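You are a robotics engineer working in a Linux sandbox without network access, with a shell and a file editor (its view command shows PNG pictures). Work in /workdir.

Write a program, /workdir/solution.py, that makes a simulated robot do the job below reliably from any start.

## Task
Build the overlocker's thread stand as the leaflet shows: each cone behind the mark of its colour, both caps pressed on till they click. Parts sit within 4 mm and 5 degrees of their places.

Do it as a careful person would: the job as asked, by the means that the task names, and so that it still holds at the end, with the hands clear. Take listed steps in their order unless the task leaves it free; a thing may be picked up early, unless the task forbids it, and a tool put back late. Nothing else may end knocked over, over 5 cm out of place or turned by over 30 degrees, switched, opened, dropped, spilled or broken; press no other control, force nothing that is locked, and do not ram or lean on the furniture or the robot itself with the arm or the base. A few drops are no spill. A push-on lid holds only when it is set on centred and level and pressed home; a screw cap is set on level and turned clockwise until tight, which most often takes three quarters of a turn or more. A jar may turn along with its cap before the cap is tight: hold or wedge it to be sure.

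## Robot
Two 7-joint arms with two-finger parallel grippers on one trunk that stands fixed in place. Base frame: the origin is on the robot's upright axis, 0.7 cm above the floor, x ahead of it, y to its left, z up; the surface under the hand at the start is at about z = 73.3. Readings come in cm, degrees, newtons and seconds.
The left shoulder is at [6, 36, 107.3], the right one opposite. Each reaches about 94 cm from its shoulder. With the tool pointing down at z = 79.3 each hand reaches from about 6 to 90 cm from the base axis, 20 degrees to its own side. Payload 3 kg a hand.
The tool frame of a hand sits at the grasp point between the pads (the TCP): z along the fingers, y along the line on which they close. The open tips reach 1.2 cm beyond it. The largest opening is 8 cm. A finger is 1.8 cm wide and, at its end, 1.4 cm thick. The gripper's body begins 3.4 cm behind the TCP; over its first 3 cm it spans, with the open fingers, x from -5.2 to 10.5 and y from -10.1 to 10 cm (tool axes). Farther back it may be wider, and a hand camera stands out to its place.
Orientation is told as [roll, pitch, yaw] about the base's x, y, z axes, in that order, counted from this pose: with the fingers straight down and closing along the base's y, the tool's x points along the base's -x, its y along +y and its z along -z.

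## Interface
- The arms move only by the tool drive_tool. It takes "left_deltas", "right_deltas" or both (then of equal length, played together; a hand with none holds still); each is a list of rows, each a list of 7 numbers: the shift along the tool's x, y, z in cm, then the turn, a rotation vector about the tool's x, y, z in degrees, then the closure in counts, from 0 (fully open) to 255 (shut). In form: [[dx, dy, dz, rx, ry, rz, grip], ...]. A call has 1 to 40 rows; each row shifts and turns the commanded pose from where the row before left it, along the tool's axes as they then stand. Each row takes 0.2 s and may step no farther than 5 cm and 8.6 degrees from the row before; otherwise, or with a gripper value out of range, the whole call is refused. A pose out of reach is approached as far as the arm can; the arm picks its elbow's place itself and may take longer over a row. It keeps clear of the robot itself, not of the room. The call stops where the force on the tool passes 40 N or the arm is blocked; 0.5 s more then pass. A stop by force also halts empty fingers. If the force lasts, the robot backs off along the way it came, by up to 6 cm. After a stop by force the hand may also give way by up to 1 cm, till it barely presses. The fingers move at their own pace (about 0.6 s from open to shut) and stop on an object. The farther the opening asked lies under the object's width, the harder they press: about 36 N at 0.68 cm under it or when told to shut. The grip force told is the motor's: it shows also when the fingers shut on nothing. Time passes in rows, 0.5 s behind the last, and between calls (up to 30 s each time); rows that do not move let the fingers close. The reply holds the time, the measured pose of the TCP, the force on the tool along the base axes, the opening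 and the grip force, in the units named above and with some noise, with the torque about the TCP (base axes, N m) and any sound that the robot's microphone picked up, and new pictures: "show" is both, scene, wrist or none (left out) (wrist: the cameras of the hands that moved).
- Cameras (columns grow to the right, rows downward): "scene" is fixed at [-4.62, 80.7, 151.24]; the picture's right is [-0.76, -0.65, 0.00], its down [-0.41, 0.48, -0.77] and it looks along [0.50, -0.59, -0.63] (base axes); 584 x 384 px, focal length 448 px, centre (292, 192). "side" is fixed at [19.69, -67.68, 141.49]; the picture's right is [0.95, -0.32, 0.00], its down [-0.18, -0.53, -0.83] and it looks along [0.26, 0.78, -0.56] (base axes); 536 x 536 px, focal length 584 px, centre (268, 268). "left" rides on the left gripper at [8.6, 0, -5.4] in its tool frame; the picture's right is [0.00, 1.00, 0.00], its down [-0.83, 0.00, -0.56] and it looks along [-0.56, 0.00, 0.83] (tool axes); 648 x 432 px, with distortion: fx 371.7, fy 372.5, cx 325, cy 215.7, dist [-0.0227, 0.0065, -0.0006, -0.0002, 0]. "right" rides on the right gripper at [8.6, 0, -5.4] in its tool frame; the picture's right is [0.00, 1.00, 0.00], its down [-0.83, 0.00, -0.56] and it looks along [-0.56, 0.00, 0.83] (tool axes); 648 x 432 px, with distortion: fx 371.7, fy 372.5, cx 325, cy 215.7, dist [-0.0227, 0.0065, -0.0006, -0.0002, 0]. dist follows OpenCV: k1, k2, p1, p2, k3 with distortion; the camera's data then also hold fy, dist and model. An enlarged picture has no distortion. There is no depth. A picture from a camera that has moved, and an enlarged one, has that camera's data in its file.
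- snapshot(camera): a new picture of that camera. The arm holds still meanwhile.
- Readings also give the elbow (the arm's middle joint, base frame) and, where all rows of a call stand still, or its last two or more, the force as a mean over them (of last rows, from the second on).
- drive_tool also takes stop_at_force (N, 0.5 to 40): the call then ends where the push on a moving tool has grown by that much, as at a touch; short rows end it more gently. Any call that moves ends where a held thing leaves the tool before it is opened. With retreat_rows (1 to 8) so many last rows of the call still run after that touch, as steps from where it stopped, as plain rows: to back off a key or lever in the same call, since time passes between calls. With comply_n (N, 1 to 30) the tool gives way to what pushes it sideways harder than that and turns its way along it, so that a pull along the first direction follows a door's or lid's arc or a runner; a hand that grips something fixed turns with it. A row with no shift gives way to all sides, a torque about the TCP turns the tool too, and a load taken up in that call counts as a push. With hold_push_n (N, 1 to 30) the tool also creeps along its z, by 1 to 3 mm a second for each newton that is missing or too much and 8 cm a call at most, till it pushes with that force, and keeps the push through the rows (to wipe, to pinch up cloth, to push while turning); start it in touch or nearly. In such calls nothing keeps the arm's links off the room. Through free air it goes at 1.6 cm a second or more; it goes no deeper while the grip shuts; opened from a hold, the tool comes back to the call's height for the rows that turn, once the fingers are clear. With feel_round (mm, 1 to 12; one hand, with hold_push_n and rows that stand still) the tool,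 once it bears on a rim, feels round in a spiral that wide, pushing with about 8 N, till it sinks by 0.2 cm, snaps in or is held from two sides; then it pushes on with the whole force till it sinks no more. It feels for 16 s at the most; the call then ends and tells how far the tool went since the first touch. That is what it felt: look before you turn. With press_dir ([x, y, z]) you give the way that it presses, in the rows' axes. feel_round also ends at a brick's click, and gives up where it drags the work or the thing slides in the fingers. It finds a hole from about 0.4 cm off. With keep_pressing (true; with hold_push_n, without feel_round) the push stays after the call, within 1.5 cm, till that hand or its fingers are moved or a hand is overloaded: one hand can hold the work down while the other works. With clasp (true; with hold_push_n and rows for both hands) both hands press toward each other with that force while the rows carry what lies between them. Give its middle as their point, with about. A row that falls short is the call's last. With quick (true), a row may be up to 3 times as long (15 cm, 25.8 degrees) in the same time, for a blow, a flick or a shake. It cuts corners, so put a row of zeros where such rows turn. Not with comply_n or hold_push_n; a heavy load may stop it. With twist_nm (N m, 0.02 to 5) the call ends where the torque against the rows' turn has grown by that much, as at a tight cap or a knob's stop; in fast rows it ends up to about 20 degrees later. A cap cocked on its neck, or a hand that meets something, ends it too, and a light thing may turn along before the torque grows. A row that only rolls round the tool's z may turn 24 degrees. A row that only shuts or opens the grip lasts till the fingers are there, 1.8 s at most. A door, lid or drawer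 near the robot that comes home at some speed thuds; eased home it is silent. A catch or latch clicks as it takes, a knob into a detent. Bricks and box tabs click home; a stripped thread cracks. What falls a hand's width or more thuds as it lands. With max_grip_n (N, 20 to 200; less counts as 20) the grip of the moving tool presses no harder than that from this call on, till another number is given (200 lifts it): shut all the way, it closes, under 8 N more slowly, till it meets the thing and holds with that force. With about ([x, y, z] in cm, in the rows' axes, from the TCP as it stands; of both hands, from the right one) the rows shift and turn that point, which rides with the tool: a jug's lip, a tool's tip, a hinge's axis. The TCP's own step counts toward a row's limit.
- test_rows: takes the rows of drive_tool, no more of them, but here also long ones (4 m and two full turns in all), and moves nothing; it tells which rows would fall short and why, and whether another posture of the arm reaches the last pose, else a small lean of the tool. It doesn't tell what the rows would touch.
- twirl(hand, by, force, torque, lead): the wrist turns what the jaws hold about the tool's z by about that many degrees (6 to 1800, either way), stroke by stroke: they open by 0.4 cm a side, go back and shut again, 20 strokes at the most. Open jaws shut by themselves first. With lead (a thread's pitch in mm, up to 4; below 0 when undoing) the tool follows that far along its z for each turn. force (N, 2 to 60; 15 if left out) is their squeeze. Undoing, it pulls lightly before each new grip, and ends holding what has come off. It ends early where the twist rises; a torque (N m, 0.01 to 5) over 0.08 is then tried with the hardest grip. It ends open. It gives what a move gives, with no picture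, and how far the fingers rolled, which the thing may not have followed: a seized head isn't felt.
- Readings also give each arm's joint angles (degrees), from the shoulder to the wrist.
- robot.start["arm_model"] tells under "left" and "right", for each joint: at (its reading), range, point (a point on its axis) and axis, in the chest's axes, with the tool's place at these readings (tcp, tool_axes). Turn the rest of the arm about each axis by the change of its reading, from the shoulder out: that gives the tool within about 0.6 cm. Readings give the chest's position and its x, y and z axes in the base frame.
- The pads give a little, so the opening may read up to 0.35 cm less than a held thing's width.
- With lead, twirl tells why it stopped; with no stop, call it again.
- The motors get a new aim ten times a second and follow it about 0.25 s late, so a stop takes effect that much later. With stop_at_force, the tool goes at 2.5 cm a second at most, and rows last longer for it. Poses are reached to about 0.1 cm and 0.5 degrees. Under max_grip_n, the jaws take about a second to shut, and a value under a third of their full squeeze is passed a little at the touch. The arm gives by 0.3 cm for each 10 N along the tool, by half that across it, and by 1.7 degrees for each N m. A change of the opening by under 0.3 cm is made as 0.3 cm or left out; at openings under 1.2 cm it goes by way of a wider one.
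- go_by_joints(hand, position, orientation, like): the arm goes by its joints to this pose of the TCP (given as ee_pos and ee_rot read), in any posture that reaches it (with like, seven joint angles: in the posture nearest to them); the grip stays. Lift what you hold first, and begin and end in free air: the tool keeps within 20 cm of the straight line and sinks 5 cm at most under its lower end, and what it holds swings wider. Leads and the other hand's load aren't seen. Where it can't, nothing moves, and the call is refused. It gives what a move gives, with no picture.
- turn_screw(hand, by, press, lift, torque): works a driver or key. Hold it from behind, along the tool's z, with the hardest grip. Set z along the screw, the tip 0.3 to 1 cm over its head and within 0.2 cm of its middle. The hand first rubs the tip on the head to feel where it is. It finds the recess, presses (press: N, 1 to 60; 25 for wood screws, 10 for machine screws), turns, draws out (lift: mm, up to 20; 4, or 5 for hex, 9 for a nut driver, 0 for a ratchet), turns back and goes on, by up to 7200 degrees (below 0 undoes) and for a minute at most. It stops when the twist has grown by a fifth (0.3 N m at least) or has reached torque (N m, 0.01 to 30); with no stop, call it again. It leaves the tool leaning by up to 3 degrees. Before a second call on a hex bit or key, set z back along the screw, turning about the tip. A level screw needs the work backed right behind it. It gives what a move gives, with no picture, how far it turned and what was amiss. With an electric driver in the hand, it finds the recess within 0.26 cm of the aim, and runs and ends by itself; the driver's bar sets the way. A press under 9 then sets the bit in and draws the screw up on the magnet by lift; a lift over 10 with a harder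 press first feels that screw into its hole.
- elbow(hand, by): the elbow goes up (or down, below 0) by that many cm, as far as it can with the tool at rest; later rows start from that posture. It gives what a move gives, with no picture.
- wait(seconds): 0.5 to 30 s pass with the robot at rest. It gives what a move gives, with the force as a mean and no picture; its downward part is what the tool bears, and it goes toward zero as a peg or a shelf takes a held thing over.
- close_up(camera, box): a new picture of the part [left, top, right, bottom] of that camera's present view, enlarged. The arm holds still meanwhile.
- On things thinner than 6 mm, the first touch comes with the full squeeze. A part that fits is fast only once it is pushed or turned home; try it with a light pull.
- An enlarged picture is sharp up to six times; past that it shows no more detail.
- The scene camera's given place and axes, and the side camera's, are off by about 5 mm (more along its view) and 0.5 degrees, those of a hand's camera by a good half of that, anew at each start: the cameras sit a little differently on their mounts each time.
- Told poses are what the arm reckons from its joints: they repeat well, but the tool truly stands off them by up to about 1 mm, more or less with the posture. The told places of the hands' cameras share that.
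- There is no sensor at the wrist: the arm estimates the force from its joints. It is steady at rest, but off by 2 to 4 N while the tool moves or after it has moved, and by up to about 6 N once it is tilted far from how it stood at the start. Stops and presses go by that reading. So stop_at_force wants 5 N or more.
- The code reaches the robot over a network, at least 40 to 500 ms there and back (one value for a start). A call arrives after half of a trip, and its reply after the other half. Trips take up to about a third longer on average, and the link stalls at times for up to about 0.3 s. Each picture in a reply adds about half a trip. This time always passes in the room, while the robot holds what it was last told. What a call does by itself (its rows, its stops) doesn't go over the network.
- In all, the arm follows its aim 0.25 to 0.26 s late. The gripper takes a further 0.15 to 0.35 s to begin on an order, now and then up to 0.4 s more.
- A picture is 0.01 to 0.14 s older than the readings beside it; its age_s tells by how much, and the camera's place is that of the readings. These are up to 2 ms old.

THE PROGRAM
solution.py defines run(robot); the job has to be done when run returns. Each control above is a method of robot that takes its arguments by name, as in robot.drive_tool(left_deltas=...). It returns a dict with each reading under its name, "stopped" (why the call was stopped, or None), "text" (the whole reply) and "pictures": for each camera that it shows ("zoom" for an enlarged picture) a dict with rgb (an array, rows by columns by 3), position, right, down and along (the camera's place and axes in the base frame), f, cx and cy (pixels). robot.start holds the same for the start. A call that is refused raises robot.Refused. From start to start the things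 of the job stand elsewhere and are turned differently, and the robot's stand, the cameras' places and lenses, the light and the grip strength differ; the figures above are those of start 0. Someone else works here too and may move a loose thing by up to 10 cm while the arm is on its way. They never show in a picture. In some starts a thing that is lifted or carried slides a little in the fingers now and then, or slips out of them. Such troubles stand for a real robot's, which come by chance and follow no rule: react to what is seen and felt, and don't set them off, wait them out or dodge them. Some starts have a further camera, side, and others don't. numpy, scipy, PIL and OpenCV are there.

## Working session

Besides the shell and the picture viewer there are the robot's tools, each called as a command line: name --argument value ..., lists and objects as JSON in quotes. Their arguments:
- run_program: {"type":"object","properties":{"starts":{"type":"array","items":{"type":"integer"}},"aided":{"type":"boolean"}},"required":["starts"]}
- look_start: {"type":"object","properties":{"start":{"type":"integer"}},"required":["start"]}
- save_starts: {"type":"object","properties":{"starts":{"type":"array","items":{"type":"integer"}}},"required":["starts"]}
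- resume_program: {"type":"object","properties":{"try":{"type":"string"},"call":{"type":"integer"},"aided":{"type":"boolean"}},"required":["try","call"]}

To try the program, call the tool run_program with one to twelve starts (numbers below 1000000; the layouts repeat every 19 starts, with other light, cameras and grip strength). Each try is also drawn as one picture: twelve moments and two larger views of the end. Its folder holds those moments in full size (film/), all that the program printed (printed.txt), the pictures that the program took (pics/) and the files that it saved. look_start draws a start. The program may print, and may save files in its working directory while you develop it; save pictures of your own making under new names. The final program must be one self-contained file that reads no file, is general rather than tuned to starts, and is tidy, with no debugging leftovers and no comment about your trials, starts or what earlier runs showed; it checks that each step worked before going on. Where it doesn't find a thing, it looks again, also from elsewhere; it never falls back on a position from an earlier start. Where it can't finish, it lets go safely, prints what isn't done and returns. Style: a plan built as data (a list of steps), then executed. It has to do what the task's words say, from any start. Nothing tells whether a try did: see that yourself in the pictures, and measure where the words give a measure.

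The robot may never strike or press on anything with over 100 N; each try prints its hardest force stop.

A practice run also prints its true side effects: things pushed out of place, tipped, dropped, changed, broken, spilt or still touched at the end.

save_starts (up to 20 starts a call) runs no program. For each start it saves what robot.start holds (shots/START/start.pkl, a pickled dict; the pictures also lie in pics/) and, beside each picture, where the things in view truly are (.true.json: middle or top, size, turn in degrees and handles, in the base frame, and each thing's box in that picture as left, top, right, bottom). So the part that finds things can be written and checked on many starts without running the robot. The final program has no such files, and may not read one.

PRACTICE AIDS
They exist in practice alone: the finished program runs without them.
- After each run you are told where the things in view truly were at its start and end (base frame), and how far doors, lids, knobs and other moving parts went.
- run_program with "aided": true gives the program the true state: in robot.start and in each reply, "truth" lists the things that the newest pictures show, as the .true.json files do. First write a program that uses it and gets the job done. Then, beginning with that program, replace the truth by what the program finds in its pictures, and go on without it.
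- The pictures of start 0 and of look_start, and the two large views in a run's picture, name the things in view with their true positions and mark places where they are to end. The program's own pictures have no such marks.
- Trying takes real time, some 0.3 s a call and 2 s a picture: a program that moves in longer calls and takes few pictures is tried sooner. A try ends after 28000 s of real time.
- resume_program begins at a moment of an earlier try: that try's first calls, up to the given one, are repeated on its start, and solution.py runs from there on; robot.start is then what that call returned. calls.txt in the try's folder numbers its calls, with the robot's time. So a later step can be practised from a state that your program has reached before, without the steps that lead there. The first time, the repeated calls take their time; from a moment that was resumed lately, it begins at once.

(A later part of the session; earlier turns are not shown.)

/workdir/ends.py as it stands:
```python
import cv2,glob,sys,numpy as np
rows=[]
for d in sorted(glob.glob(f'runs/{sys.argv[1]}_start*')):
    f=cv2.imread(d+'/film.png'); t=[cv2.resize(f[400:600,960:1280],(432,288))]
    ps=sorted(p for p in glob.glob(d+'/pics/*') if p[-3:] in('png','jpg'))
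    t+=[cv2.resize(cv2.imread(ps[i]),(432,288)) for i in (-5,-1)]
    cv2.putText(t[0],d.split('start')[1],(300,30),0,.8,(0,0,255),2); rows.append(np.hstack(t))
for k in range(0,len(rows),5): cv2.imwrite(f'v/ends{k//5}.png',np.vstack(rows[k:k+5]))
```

run_program --starts '[7609,7610,7611,7600,7604,7607,7608,7601,7602,7603,7605,7606]'

```text
start 7609: the program ran to its end; ended at 876 s after 404 calls; force stops 0; side effects: none; picture: runs/023_start7609/film.png
truly, at the start (base frame, cm): cone dish middle [58.8, -16.9, 73.9], turned 70.0 degrees; cone adapter middle [56.0, -5.3, 74.9], turned 119.0 degrees; overlock cone middle [49.2, 56.0, 78.5], turned -62.0 degrees; cone dish middle [43.0, -21.3, 73.9], turned 126.0 degrees; cone adapter middle [43.5, 6.7, 74.9], turned 77.0 degrees; overlock cone middle [36.1, 36.8, 78.5], turned -118.0 degrees; cone dish middle [79.6, -8.0, 73.9], turned 41.0 degrees; cone adapter middle [49.8, -7.0, 74.9], turned -154.0 degrees; overlock cone middle [40.1, 52.6, 78.5], turned 82.0 degrees; cone dish middle [69.4, 4.7, 73.9], turned -67.0 degrees; cone adapter middle [65.1, -26.6, 74.9], turned -89.0 degrees; overlock cone middle [48.5, 42.3, 78.5], turned -72.0 degrees; stand mast middle [70.0, -7.1, 83.0], turned -75.0 degrees; stand mast middle [71.6, -13.2, 83.0], turned -75.0 degrees; thread guide rail middle [62.6, 40.3, 75.0], turned -74.0 degrees; mast cap middle [44.3, 34.4, 74.3], turned -14.0 degrees
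truly, at the end (base frame, cm): cone dish middle [56.0, 21.9, 75.3], turned 115.0 degrees; cone adapter middle [58.0, 14.6, 76.7], turned -166.0 degrees; overlock cone middle [54.2, 29.4, 80.3], turned -62.0 degrees; cone dish middle [58.0, 14.6, 75.3], turned -159.0 degrees; cone adapter middle [54.1, 29.3, 76.7], turned 139.0 degrees; overlock cone middle [56.1, 22.1, 80.3], turned -178.0 degrees; cone dish middle [59.9, 7.2, 75.3], turned -4.0 degrees; cone adapter middle [56.0, 22.0, 76.7], turned -109.0 degrees; overlock cone middle [58.1, 14.5, 80.3], turned 112.0 degrees; cone dish middle [54.1, 29.3, 75.3], turned -65.0 degrees; cone adapter middle [60.0, 7.2, 76.7], turned -104.0 degrees; overlock cone middle [59.9, 7.3, 80.3], turned -12.0 degrees; stand mast middle [61.4, 1.6, 84.0], turned -106.0 degrees; stand mast middle [52.6, 34.9, 84.0], turned 53.0 degrees; thread guide rail middle [57.1, 18.2, 91.7], turned -75.0 degrees; mast cap middle [52.6, 34.9, 93.2], turned 1.0 degrees
dish on pin 4: the mast is put down on a free spot
dish on pin 4: the mast is put down on a free spot

start 7610: the program ran to its end; ended at 1031 s after 420 calls; force stops 0; side effects: none; picture: runs/023_start7610/film.png
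truly, at the start (base frame, cm): cone dish middle [52.8, -7.6, 75.2], turned 40.0 degrees; cone adapter middle [42.4, 12.1, 76.2], turned -57.0 degrees; overlock cone middle [62.5, 51.4, 79.8], turned -61.0 degrees; cone dish middle [56.4, -22.9, 75.2], turned -160.0 degrees; cone adapter middle [44.0, 0.5, 76.2], turned 81.0 degrees; overlock cone middle [51.6, 32.7, 79.8], turned -84.0 degrees; cone dish middle [64.6, -14.8, 75.2], turned -105.0 degrees; cone adapter middle [89.0, -11.7, 76.2], turned 26.0 degrees; overlock cone middle [54.1, 42.2, 79.8], turned -84.0 degrees; cone dish middle [65.8, -25.3, 75.2], turned 154.0 degrees; cone adapter middle [53.5, 4.0, 76.2], turned 170.0 degrees; overlock cone middle [67.5, 38.7, 79.8], turned -67.0 degrees; stand mast middle [71.9, -16.7, 84.3], turned -89.0 degrees; stand mast middle [72.0, -23.1, 84.3], turned -89.0 degrees; thread guide rail middle [74.1, 29.4, 76.3], turned -88.0 degrees; mast cap middle [53.7, 12.5, 75.6], turned 123.0 degrees
truly, at the end (base frame, cm): cone dish middle [65.0, 22.3, 76.6], turned 86.0 degrees; cone adapter middle [65.0, 22.3, 78.0], turned -26.0 degrees; overlock cone middle [64.9, 22.3, 81.6], turned -74.0 degrees; cone dish middle [65.3, 7.1, 76.6], turned -114.0 degrees; cone adapter middle [65.3, 7.1, 78.0], turned -10.0 degrees; overlock cone middle [65.2, 14.7, 81.6], turned -69.0 degrees; cone dish middle [65.2, 14.7, 76.6], turned -55.0 degrees; cone adapter middle [65.5, -0.5, 78.0], turned -31.0 degrees; overlock cone middle [65.3, 7.0, 81.6], turned -129.0 degrees; cone dish middle [65.5, -0.5, 76.6], turned 125.0 degrees; cone adapter middle [65.2, 14.7, 78.0], turned -159.0 degrees; overlock cone middle [65.5, -0.6, 81.6], turned -24.0 degrees; stand mast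 middle [64.8, 28.1, 85.3], turned 163.0 degrees; stand mast middle [65.6, -6.3, 85.3], turned -101.0 degrees; thread guide rail middle [65.3, 11.0, 93.0], turned -89.0 degrees; mast cap middle [65.6, -6.3, 94.5], turned 94.0 degrees
dish on pin 3: the dish has slipped out of the fingers
adapter on pin 4: the mast is put down on a free spot
adapter on pin 4: the mast has slipped out of the fingers

start 7611: the program ran to its end; ended at 872 s after 391 calls; force stops 0; side effects: none; picture: runs/023_start7611/film.png
truly, at the start (base frame, cm): cone dish middle [47.4, 15.5, 74.7], turned 158.0 degrees; cone adapter middle [40.7, 28.0, 75.7], turned -60.0 degrees; overlock cone middle [55.0, 55.8, 79.3], turned -106.0 degrees; cone dish middle [57.1, -11.9, 74.7], turned 165.0 degrees; cone adapter middle [74.6, 6.4, 75.7], turned 32.0 degrees; overlock cone middle [37.9, 36.2, 79.3], turned -56.0 degrees; cone dish middle [68.9, -17.6, 74.7], turned -5.0 degrees; cone adapter middle [76.4, -28.2, 75.7], turned 69.0 degrees; overlock cone middle [43.3, 56.9, 79.3], turned -105.0 degrees; cone dish middle [87.1, -13.5, 74.7], turned -151.0 degrees; cone adapter middle [40.0, 21.7, 75.7], turned 160.0 degrees; overlock cone middle [56.9, 46.0, 79.3], turned 50.0 degrees; stand mast middle [75.1, -6.3, 83.8], turned -76.0 degrees; stand mast middle [76.6, -12.5, 83.8], turned -76.0 degrees; thread guide rail middle [67.3, 41.0, 75.8], turned -76.0 degrees; mast cap middle [47.8, 31.9, 75.1], turned -58.0 degrees
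truly, at the end (base frame, cm): cone dish middle [60.0, 30.4, 76.1], turned -159.0 degrees; cone adapter middle [61.9, 23.0, 77.5], turned -99.0 degrees; overlock cone middle [60.1, 30.4, 81.1], turned -137.0 degrees; cone dish middle [61.9, 23.1, 76.1], turned -136.0 degrees; cone adapter middle [63.6, 15.6, 77.5], turned 31.0 degrees; overlock cone middle [61.9, 23.0, 81.1], turned -72.0 degrees; cone dish middle [63.7, 15.6, 76.1], turned -3.0 degrees; cone adapter middle [65.4, 8.2, 77.5], turned 53.0 degrees; overlock cone middle [63.7, 15.7, 81.1], turned -167.0 degrees; cone dish middle [65.4, 8.2, 76.1], turned -152.0 degrees; cone adapter middle [60.0, 30.4, 77.5], turned -126.0 degrees; overlock cone middle [65.4, 8.2, 81.1], turned 19.0 degrees; stand mast middle [58.7, 36.1, 84.8], turned -31.0 degrees; stand mast middle [66.8, 2.6, 84.8], turned -110.0 degrees; thread guide rail middle [62.7, 19.4, 92.5], turned -76.0 degrees; mast cap middle [58.7, 36.1, 94.0], turned -89.0 degrees
dish on pin 4: the mast is put down on a free spot

start 7600: the program ran to its end; ended at 771 s after 354 calls; force stops 0; side effects: none; picture: runs/023_start7600/film.png
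truly, at the start (base frame, cm): cone dish middle [41.9, 23.6, 74.3], turned 19.0 degrees; cone adapter middle [32.6, 18.8, 75.3], turned -53.0 degrees; overlock cone middle [48.0, 58.9, 78.9], turned -104.0 degrees; cone dish middle [60.2, -23.8, 74.3], turned -92.0 degrees; cone adapter middle [51.7, -13.5, 75.3], turned 61.0 degrees; overlock cone middle [31.4, 41.3, 78.9], turned -162.0 degrees; cone dish middle [62.5, 1.9, 74.3], turned -158.0 degrees; cone adapter middle [33.0, 10.4, 75.3], turned 169.0 degrees; overlock cone middle [37.8, 54.9, 78.9], turned -104.0 degrees; cone dish middle [37.6, -4.8, 74.3], turned 44.0 degrees; cone adapter middle [37.5, -16.8, 75.3], turned 94.0 degrees; overlock cone middle [50.7, 47.4, 78.9], turned -74.0 degrees; stand mast middle [62.9, -6.1, 83.4], turned -80.0 degrees; stand mast middle [64.0, -12.4, 83.4], turned -80.0 degrees; thread guide rail middle [58.2, 41.6, 75.4], turned -80.0 degrees; mast cap middle [39.1, 37.3, 74.7], turned 128.0 degrees
truly, at the end (base frame, cm): cone dish middle [50.3, 31.5, 75.7], turned 28.0 degrees; cone adapter middle [50.4, 31.5, 77.1], turned -12.0 degrees; overlock cone middle [50.3, 31.5, 80.7], turned -139.0 degrees; cone dish middle [52.9, 16.5, 75.7], turned -113.0 degrees; cone adapter middle [52.9, 16.5, 77.1], turned 116.0 degrees; overlock cone middle [51.6, 24.1, 80.7], turned 163.0 degrees; cone dish middle [54.2, 9.0, 75.7], turned -118.0 degrees; cone adapter middle [51.6, 24.0, 77.1], turned -137.0 degrees; overlock cone middle [52.9, 16.5, 80.7], turned -169.0 degrees; cone dish middle [51.6, 24.0, 75.7], turned 100.0 degrees; cone adapter middle [54.2, 9.1, 77.1], turned 164.0 degrees; overlock cone middle [54.2, 9.0, 80.7], turned -109.0 degrees; stand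 mast middle [49.3, 37.2, 84.4], turned -35.0 degrees; stand mast middle [55.2, 3.3, 84.4], turned -35.0 degrees; thread guide rail middle [52.3, 20.2, 92.1], turned -80.0 degrees; mast cap middle [49.3, 37.2, 93.7], turned 168.0 degrees

start 7604: the program ran to its end; ended at 728 s after 353 calls; force stops 0; side effects: none; picture: runs/023_start7604/film.png
truly, at the start (base frame, cm): cone dish middle [69.1, -5.9, 75.1], turned 127.0 degrees; cone adapter middle [75.9, 5.7, 76.1], turned 152.0 degrees; overlock cone middle [50.7, 62.4, 79.7], turned -72.0 degrees; cone dish middle [55.3, -0.1, 75.1], turned 67.0 degrees; cone adapter middle [55.2, 16.3, 76.1], turned 66.0 degrees; overlock cone middle [43.3, 47.3, 79.7], turned -57.0 degrees; cone dish middle [59.3, -12.1, 75.1], turned -94.0 degrees; cone adapter middle [50.1, 23.7, 76.1], turned -35.0 degrees; overlock cone middle [38.5, 59.0, 79.7], turned -90.0 degrees; cone dish middle [87.5, -16.0, 75.1], turned 76.0 degrees; cone adapter middle [42.8, 29.9, 76.1], turned -97.0 degrees; overlock cone middle [57.0, 50.7, 79.7], turned 169.0 degrees; stand mast middle [76.1, -0.7, 84.2], turned -77.0 degrees; stand mast middle [77.5, -6.9, 84.2], turned -77.0 degrees; thread guide rail middle [69.6, 43.2, 76.2], turned -77.0 degrees; mast cap middle [42.0, 37.6, 75.5], turned 69.0 degrees
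truly, at the end (base frame, cm): cone dish middle [63.3, 28.8, 76.5], turned 155.0 degrees; cone adapter middle [66.6, 14.0, 77.9], turned 99.0 degrees; overlock cone middle [61.6, 36.2, 81.5], turned -90.0 degrees; cone dish middle [61.6, 36.2, 76.5], turned 120.0 degrees; cone adapter middle [64.9, 21.4, 77.9], turned 49.0 degrees; overlock cone middle [63.4, 28.8, 81.5], turned -30.0 degrees; cone dish middle [65.0, 21.4, 76.5], turned -36.0 degrees; cone adapter middle [63.3, 28.8, 77.9], turned 23.0 degrees; overlock cone middle [65.0, 21.4, 81.5], turned -153.0 degrees; cone dish middle [66.6, 14.0, 76.5], turned 104.0 degrees; cone adapter middle [61.6, 36.2, 77.9], turned -70.0 degrees; overlock cone middle [66.6, 13.9, 81.5], turned -163.0 degrees; stand mast middle [60.3, 41.9, 85.2], turned -46.0 degrees; stand mast middle [67.9, 8.3, 85.2], turned -78.0 degrees; thread guide rail middle [64.1, 25.1, 92.9], turned -77.0 degrees; mast cap middle [60.3, 41.9, 94.4], turned 82.0 degrees

start 7607: the program ran to its end; ended at 764 s after 352 calls; force stops 0; side effects: none; picture: runs/023_start7607/film.png
truly, at the start (base frame, cm): cone dish middle [74.9, -6.2, 74.6], turned -153.0 degrees; cone adapter middle [67.3, -16.7, 75.6], turned -133.0 degrees; overlock cone middle [68.3, 43.1, 79.2], turned 65.0 degrees; cone dish middle [59.0, -26.2, 74.6], turned 18.0 degrees; cone adapter middle [74.3, -15.2, 75.6], turned 98.0 degrees; overlock cone middle [50.9, 30.0, 79.2], turned -139.0 degrees; cone dish middle [81.0, -26.2, 74.6], turned 26.0 degrees; cone adapter middle [48.5, 3.7, 75.6], turned 13.0 degrees; overlock cone middle [57.1, 44.9, 79.2], turned 119.0 degrees; cone dish middle [50.0, -6.9, 74.6], turned -162.0 degrees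; cone adapter middle [57.9, 0.8, 75.6], turned -142.0 degrees; overlock cone middle [64.1, 34.3, 79.2], turned -91.0 degrees; stand mast middle [71.9, -21.8, 83.7], turned -95.0 degrees; stand mast middle [71.4, -28.2, 83.7], turned -95.0 degrees; thread guide rail middle [75.1, 24.0, 74.5], turned -95.0 degrees; mast cap middle [59.1, 28.8, 75.0], turned 100.0 degrees
truly, at the end (base frame, cm): cone dish middle [68.8, 10.2, 76.0], turned -172.0 degrees; cone adapter middle [68.1, 2.6, 77.4], turned -78.0 degrees; overlock cone middle [69.5, 17.8, 81.0], turned 45.0 degrees; cone dish middle [68.1, 2.6, 76.0], turned -2.0 degrees; cone adapter middle [67.4, -5.0, 77.4], turned 63.0 degrees; overlock cone middle [68.8, 10.1, 81.0], turned -99.0 degrees; cone dish middle [67.4, -5.0, 76.0], turned 81.0 degrees; cone adapter middle [69.4, 17.7, 77.4], turned 68.0 degrees; overlock cone middle [68.0, 2.7, 81.0], turned 69.0 degrees; cone dish middle [69.5, 17.8, 76.0], turned -107.0 degrees; cone adapter middle [68.8, 10.2, 77.4], turned -117.0 degrees; overlock cone middle [67.4, -5.1, 81.0], turned -51.0 degrees; stand mast middle [70.0, 23.5, 84.7], turned -20.0 degrees; stand mast middle [66.9, -10.7, 84.7], turned -109.0 degrees; thread guide rail middle [68.5, 6.4, 92.4], turned -95.0 degrees; mast cap middle [70.0, 23.5, 93.9], turned 110.0 degrees

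start 7608: the program ran to its end; ended at 793 s after 373 calls; force stops 0; side effects: none; picture: runs/023_start7608/film.png
truly, at the start (base frame, cm): cone dish middle [39.1, -10.9, 74.6], turned -138.0 degrees; cone adapter middle [42.5, -2.3, 75.6], turned 179.0 degrees; overlock cone middle [59.4, 36.3, 79.3], turned -83.0 degrees; cone dish middle [38.4, -25.0, 74.6], turned -109.0 degrees; cone adapter middle [38.4, 5.0, 75.6], turned 20.0 degrees; overlock cone middle [47.8, 22.8, 79.3], turned -78.0 degrees; cone dish middle [66.5, -39.6, 74.6], turned 125.0 degrees; cone adapter middle [64.3, -13.1, 75.6], turned -109.0 degrees; overlock cone middle [51.3, 38.5, 79.3], turned -95.0 degrees; cone dish middle [47.1, -29.3, 74.6], turned 26.0 degrees; cone adapter middle [61.8, -25.8, 75.6], turned 48.0 degrees; overlock cone middle [62.6, 23.0, 79.3], turned -126.0 degrees; stand mast middle [56.3, -31.4, 83.7], turned -102.0 degrees; stand mast middle [55.1, -37.7, 83.7], turned -102.0 degrees; thread guide rail middle [69.4, 14.7, 75.7], turned -102.0 degrees; mast cap middle [43.3, 2.9, 75.0], turned 7.0 degrees
truly, at the end (base frame, cm): cone dish middle [58.3, 8.1, 76.0], turned -179.0 degrees; cone adapter middle [56.8, 0.7, 77.4], turned -132.0 degrees; overlock cone middle [58.4, 8.2, 81.1], turned -94.0 degrees; cone dish middle [56.8, 0.7, 76.0], turned -136.0 degrees; cone adapter middle [58.4, 8.2, 77.4], turned 53.0 degrees; overlock cone middle [56.8, 0.7, 81.1], turned -105.0 degrees; cone dish middle [53.8, -14.2, 76.0], turned 159.0 degrees; cone adapter middle [55.3, -6.7, 77.4], turned -105.0 degrees; overlock cone middle [55.4, -6.7, 81.1], turned -152.0 degrees; cone dish middle [55.3, -6.8, 76.0], turned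 90.0 degrees; cone adapter middle [53.8, -14.2, 77.4], turned 6.0 degrees; overlock cone middle [53.7, -14.3, 81.1], turned -92.0 degrees; stand mast middle [59.5, 13.9, 84.8], turned -146.0 degrees; stand mast middle [52.6, -19.9, 84.8], turned -116.0 degrees; thread guide rail middle [56.1, -3.0, 92.5], turned -102.0 degrees; mast cap middle [52.6, -19.9, 94.0], turned -51.0 degrees

start 7601: the program ran to its end; ended at 899 s after 408 calls; force stops 0; side effects: none; picture: runs/023_start7601/film.png
truly, at the start (base frame, cm): cone dish middle [76.5, -30.2, 74.4], turned 119.0 degrees; cone adapter middle [64.3, -13.8, 75.4], turned 168.0 degrees; overlock cone middle [52.0, 50.6, 79.0], turned 63.0 degrees; cone dish middle [70.8, -5.2, 74.4], turned 169.0 degrees; cone adapter middle [50.5, -12.6, 75.4], turned -60.0 degrees; overlock cone middle [36.1, 32.8, 79.0], turned -84.0 degrees; cone dish middle [39.8, 4.5, 74.4], turned 152.0 degrees; cone adapter middle [48.3, -5.3, 75.4], turned -45.0 degrees; overlock cone middle [44.2, 42.2, 79.0], turned -80.0 degrees; cone dish middle [60.6, -26.5, 74.4], turned 2.0 degrees; cone adapter middle [68.9, 4.4, 75.4], turned -10.0 degrees; overlock cone middle [55.3, 40.5, 79.0], turned -113.0 degrees; stand mast middle [69.3, -16.2, 83.5], turned -82.0 degrees; stand mast middle [70.2, -22.5, 83.5], turned -82.0 degrees; thread guide rail middle [66.3, 31.6, 75.5], turned -82.0 degrees; mast cap middle [44.5, 22.7, 74.8], turned 179.0 degrees
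truly, at the end (base frame, cm): cone dish middle [61.2, -0.8, 75.8], turned 156.0 degrees; cone adapter middle [61.1, -0.8, 77.2], turned -156.0 degrees; overlock cone middle [58.0, 21.8, 80.8], turned 86.0 degrees; cone dish middle [59.0, 14.3, 75.8], turned 164.0 degrees; cone adapter middle [60.1, 6.8, 77.2], turned -49.0 degrees; overlock cone middle [59.1, 14.4, 80.8], turned 179.0 degrees; cone dish middle [58.0, 21.8, 75.8], turned -170.0 degrees; cone adapter middle [59.1, 14.3, 77.2], turned -82.0 degrees; overlock cone middle [60.1, 6.7, 80.8], turned -95.0 degrees; cone dish middle [60.2, 6.7, 75.8], turned 10.0 degrees; cone adapter middle [58.0, 21.8, 77.2], turned -17.0 degrees; overlock cone middle [61.2, -0.8, 80.8], turned -150.0 degrees; stand mast middle [57.2, 27.6, 84.5], turned -68.0 degrees; stand mast middle [61.9, -6.5, 84.5], turned -83.0 degrees; thread guide rail middle [59.5, 10.6, 92.2], turned -82.0 degrees; mast cap middle [57.2, 27.6, 93.7], turned -160.0 degrees
adapter on pin 3: the adapter isn't where it was
red cone: the cone has slipped out of the fingers

start 7602: the program ran to its end; ended at 882 s after 355 calls; force stops 0; side effects: none; picture: runs/023_start7602/film.png
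truly, at the start (base frame, cm): cone dish middle [41.6, 2.8, 74.9], turned -133.0 degrees; cone adapter middle [48.8, 17.5, 75.9], turned -118.0 degrees; overlock cone middle [62.9, 58.3, 79.6], turned -81.0 degrees; cone dish middle [70.8, -25.5, 74.9], turned -33.0 degrees; cone adapter middle [37.4, 42.2, 75.9], turned -93.0 degrees; overlock cone middle [44.2, 49.0, 79.6], turned -98.0 degrees; cone dish middle [71.9, -13.4, 74.9], turned 146.0 degrees; cone adapter middle [39.3, -13.7, 75.9], turned 101.0 degrees; overlock cone middle [53.9, 62.6, 79.6], turned -99.0 degrees; cone dish middle [58.1, -0.4, 74.9], turned -97.0 degrees; cone adapter middle [50.4, -0.5, 75.9], turned -138.0 degrees; overlock cone middle [57.1, 46.4, 79.6], turned 121.0 degrees; stand mast middle [62.1, -6.5, 84.0], turned -93.0 degrees; stand mast middle [61.8, -12.8, 84.0], turned -93.0 degrees; thread guide rail middle [68.0, 41.1, 76.0], turned -93.0 degrees; mast cap middle [49.0, 29.6, 75.3], turned 80.0 degrees
truly, at the end (base frame, cm): cone dish middle [58.1, 33.0, 76.3], turned -93.0 degrees; cone adapter middle [57.7, 25.4, 77.7], turned -120.0 degrees; overlock cone middle [58.1, 33.0, 81.4], turned -99.0 degrees; cone dish middle [57.0, 10.2, 76.3], turned -35.0 degrees; cone adapter middle [58.1, 33.0, 77.7], turned -96.0 degrees; overlock cone middle [57.8, 25.4, 81.4], turned -86.0 degrees; cone dish middle [57.4, 17.8, 76.3], turned 18.0 degrees; cone adapter middle [56.9, 10.2, 77.7], turned 159.0 degrees; overlock cone middle [57.4, 17.8, 81.4], turned -177.0 degrees; cone dish middle [57.8, 25.4, 76.3], turned -39.0 degrees; cone adapter middle [57.3, 17.8, 77.7], turned -66.0 degrees; overlock cone middle [57.0, 10.2, 81.4], turned 134.0 degrees; stand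 mast middle [58.3, 38.8, 85.0], turned -47.0 degrees; stand mast middle [56.6, 4.4, 85.0], turned -65.0 degrees; thread guide rail middle [57.6, 21.6, 92.7], turned -93.0 degrees; mast cap middle [58.3, 38.7, 94.3], turned 62.0 degrees

start 7603: the program ran to its end; ended at 750 s after 357 calls; force stops 0; side effects: none; picture: runs/023_start7603/film.png
truly, at the start (base frame, cm): cone dish middle [46.9, -4.6, 74.5], turned 179.0 degrees; cone adapter middle [40.7, 8.9, 75.5], turned 39.0 degrees; overlock cone middle [50.3, 55.8, 79.2], turned -117.0 degrees; cone dish middle [67.7, -23.7, 74.5], turned 131.0 degrees; cone adapter middle [45.5, -22.9, 75.5], turned 114.0 degrees; overlock cone middle [40.8, 40.5, 79.2], turned 108.0 degrees; cone dish middle [64.6, 15.0, 74.5], turned -41.0 degrees; cone adapter middle [35.9, -1.2, 75.5], turned 155.0 degrees; overlock cone middle [39.8, 56.3, 79.2], turned -84.0 degrees; cone dish middle [57.1, -16.7, 74.5], turned 143.0 degrees; cone adapter middle [66.6, -0.1, 75.5], turned 11.0 degrees; overlock cone middle [53.7, 43.6, 79.2], turned -18.0 degrees; stand mast middle [64.5, -9.0, 83.6], turned -87.0 degrees; stand mast middle [64.8, -15.4, 83.6], turned -87.0 degrees; thread guide rail middle [65.5, 38.9, 75.6], turned -87.0 degrees; mast cap middle [38.7, 22.8, 74.9], turned 117.0 degrees
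truly, at the end (base frame, cm): cone dish middle [56.5, 29.9, 75.9], turned -148.0 degrees; cone adapter middle [56.5, 29.9, 77.3], turned 87.0 degrees; overlock cone middle [56.4, 29.9, 81.0], turned -129.0 degrees; cone dish middle [57.6, 7.1, 75.9], turned 89.0 degrees; cone adapter middle [57.7, 7.1, 77.3], turned 177.0 degrees; overlock cone middle [56.9, 22.3, 81.0], turned 67.0 degrees; cone dish middle [56.9, 22.3, 75.9], turned -69.0 degrees; cone adapter middle [56.8, 22.2, 77.3], turned -172.0 degrees; overlock cone middle [57.3, 14.7, 81.0], turned -66.0 degrees; cone dish middle [57.2, 14.7, 75.9], turned 161.0 degrees; cone adapter middle [57.2, 14.7, 77.3], turned -1.0 degrees; overlock cone middle [57.6, 7.2, 81.0], turned -60.0 degrees; stand mast middle [56.1, 35.6, 84.6], turned -42.0 degrees; stand mast middle [57.9, 1.3, 84.6], turned -101.0 degrees; thread guide rail middle [57.1, 18.5, 92.3], turned -87.0 degrees; mast cap middle [57.9, 1.3, 93.9], turned 61.0 degrees

start 7605: the program ran to its end; ended at 1237 s after 557 calls; force stops 0; side effects: stand cap0 on the floor; picture: runs/023_start7605/film.png
truly, at the start (base frame, cm): cone dish middle [50.3, -32.2, 73.8], turned -154.0 degrees; cone adapter middle [37.9, 0.8, 74.8], turned 109.0 degrees; overlock cone middle [59.4, 48.8, 78.5], turned -66.0 degrees; cone dish middle [37.9, -23.1, 73.8], turned -43.0 degrees; cone adapter middle [44.8, 9.9, 74.8], turned -123.0 degrees; overlock cone middle [40.5, 35.1, 78.5], turned -139.0 degrees; cone dish middle [64.2, 5.4, 73.8], turned 119.0 degrees; cone adapter middle [34.2, 22.4, 74.8], turned 117.0 degrees; overlock cone middle [49.5, 49.6, 78.5], turned -70.0 degrees; cone dish middle [62.5, -9.0, 73.8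], turned 73.0 degrees; cone adapter middle [45.8, -11.0, 74.8], turned 19.0 degrees; overlock cone middle [50.3, 38.1, 78.5], turned 178.0 degrees; stand mast middle [60.9, -16.0, 82.9], turned -95.0 degrees; stand mast middle [60.4, -22.4, 82.9], turned -95.0 degrees; thread guide rail middle [68.2, 29.7, 74.9], turned -94.0 degrees; mast cap middle [39.9, 25.8, 74.2], turned 95.0 degrees
truly, at the end (base frame, cm): cone dish middle [56.3, 0.8, 75.2], turned -174.0 degrees; cone adapter middle [56.9, 8.4, 76.6], turned 54.0 degrees; overlock cone middle [58.2, 23.5, 80.3], turned -86.0 degrees; cone dish middle [56.9, 8.4, 75.2], turned 12.0 degrees; cone adapter middle [57.5, 16.0, 76.6], turned -173.0 degrees; overlock cone middle [57.6, 16.0, 80.3], turned -97.0 degrees; cone dish middle [58.2, 23.6, 75.2], turned 111.0 degrees; cone adapter middle [58.1, 23.6, 76.6], turned 52.0 degrees; overlock cone middle [56.9, 8.5, 80.3], turned -150.0 degrees; cone dish middle [57.6, 16.0, 75.2], turned -37.0 degrees; cone adapter middle [56.3, 0.8, 76.6], turned -16.0 degrees; overlock cone middle [56.3, 0.8, 80.3], turned 126.0 degrees; stand mast middle [58.6, 29.4, 83.9], turned -44.0 degrees; stand mast middle [55.8, -4.9, 83.9], turned -108.0 degrees; thread guide rail middle [57.2, 12.3, 91.6], turned -95.0 degrees; mast cap middle [-2.1, 31.6, 0.2], turned 82.0 degrees
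blue cone: the cone has slipped out of the fingers
left cap: the cap has slipped out of the fingers
right cap: no cap is to be seen
Not done: right cap

start 7606: the program ran to its end; ended at 866 s after 364 calls; force stops 0; side effects: none; picture: runs/023_start7606/film.png
truly, at the start (base frame, cm): cone dish middle [67.1, 14.9, 74.8], turned -69.0 degrees; cone adapter middle [42.3, -12.3, 75.8], turned -39.0 degrees; overlock cone middle [46.9, 55.2, 79.4], turned -64.0 degrees; cone dish middle [53.0, -14.9, 74.8], turned -133.0 degrees; cone adapter middle [41.8, 8.0, 75.8], turned 151.0 degrees; overlock cone middle [35.2, 42.7, 79.4], turned -95.0 degrees; cone dish middle [60.0, -7.9, 74.8], turned -155.0 degrees; cone adapter middle [69.9, 1.6, 75.8], turned -48.0 degrees; overlock cone middle [30.7, 51.8, 79.4], turned -77.0 degrees; cone dish middle [62.6, -24.4, 74.8], turned -8.0 degrees; cone adapter middle [40.3, 15.3, 75.8], turned 9.0 degrees; overlock cone middle [44.4, 44.4, 79.4], turned -101.0 degrees; stand mast middle [67.9, -6.5, 83.9], turned -76.0 degrees; stand mast middle [69.5, -12.7, 83.9], turned -76.0 degrees; thread guide rail middle [59.5, 40.7, 75.9], turned -76.0 degrees; mast cap middle [35.6, 32.3, 75.2], turned -113.0 degrees
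truly, at the end (base frame, cm): cone dish middle [52.4, 30.0, 76.2], turned -69.0 degrees; cone adapter middle [58.0, 7.9, 77.6], turned -59.0 degrees; overlock cone middle [52.4, 30.0, 81.2], turned -79.0 degrees; cone dish middle [56.2, 15.3, 76.2], turned -133.0 degrees; cone adapter middle [54.3, 22.7, 77.6], turned 75.0 degrees; overlock cone middle [54.3, 22.6, 81.2], turned -126.0 degrees; cone dish middle [54.3, 22.6, 76.2], turned 174.0 degrees; cone adapter middle [56.1, 15.3, 77.6], turned -64.0 degrees; overlock cone middle [56.2, 15.3, 81.2], turned -138.0 degrees; cone dish middle [58.0, 7.9, 76.2], turned -10.0 degrees; cone adapter middle [52.4, 30.0, 77.6], turned 45.0 degrees; overlock cone middle [58.0, 7.9, 81.2], turned -132.0 degrees; stand mast middle [51.0, 35.6, 84.9], turned -31.0 degrees; stand mast middle [59.4, 2.3, 84.9], turned -77.0 degrees; thread guide rail middle [55.3, 18.9, 92.6], turned -76.0 degrees; mast cap middle [59.4, 2.3, 94.1], turned -144.0 degrees
dish on pin 4: the dish isn't where it was
```

```bash
cd /workdir; python3 ends.py 023; ls v/ends*; tail -n +1 runs/023_start7605/calls.txt | sed -n 345,400p | cut -c1-200
```

```text
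v/ends0.png
v/ends1.png
v/ends2.png
345 734.5 s snapshot
346 742.6 s drive_tool
347 742.7 s snapshot
348 744.2 s drive_tool
349 745.4 s drive_tool
350 747.2 s drive_tool
351 748.8 s drive_tool
352 750.6 s drive_tool
353 754.3 s drive_tool
354 755.7 s drive_tool
355 757.3 s drive_tool
356 759.6 s drive_tool
357 759.7 s snapshot
358 764.1 s drive_tool
359 764.2 s snapshot
360 770.2 s drive_tool
361 770.4 s snapshot
362 774.5 s drive_tool
363 774.6 s snapshot
364 777.1 s drive_tool
365 777.3 s snapshot
366 780.6 s drive_tool
367 780.7 s snapshot
368 783.0 s drive_tool
369 783.1 s snapshot
370 786.5 s drive_tool
371 792.8 s drive_tool
372 792.9 s snapshot
373 795.2 s drive_tool
374 795.3 s snapshot
375 798.6 s drive_tool
376 798.7 s snapshot
377 801.5 s drive_tool
378 801.6 s snapshot
379 805.8 s drive_tool
380 805.9 s snapshot
381 810.3 s drive_tool
382 810.4 s snapshot
383 815.9 s drive_tool
384 816.0 s snapshot
385 823.4 s drive_tool
386 826.6 s drive_tool
387 826.7 s snapshot
388 831.0 s drive_tool
389 831.1 s snapshot
390 837.1 s drive_tool
391 837.2 s snapshot
392 843.6 s drive_tool
393 843.7 s snapshot
394 847.2 s drive_tool
395 847.3 s snapshot
396 852.9 s drive_tool
397 853.0 s snapshot
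398 857.0 s drive_tool
399 857.1 s snapshot
400 861.3 s drive_tool
```

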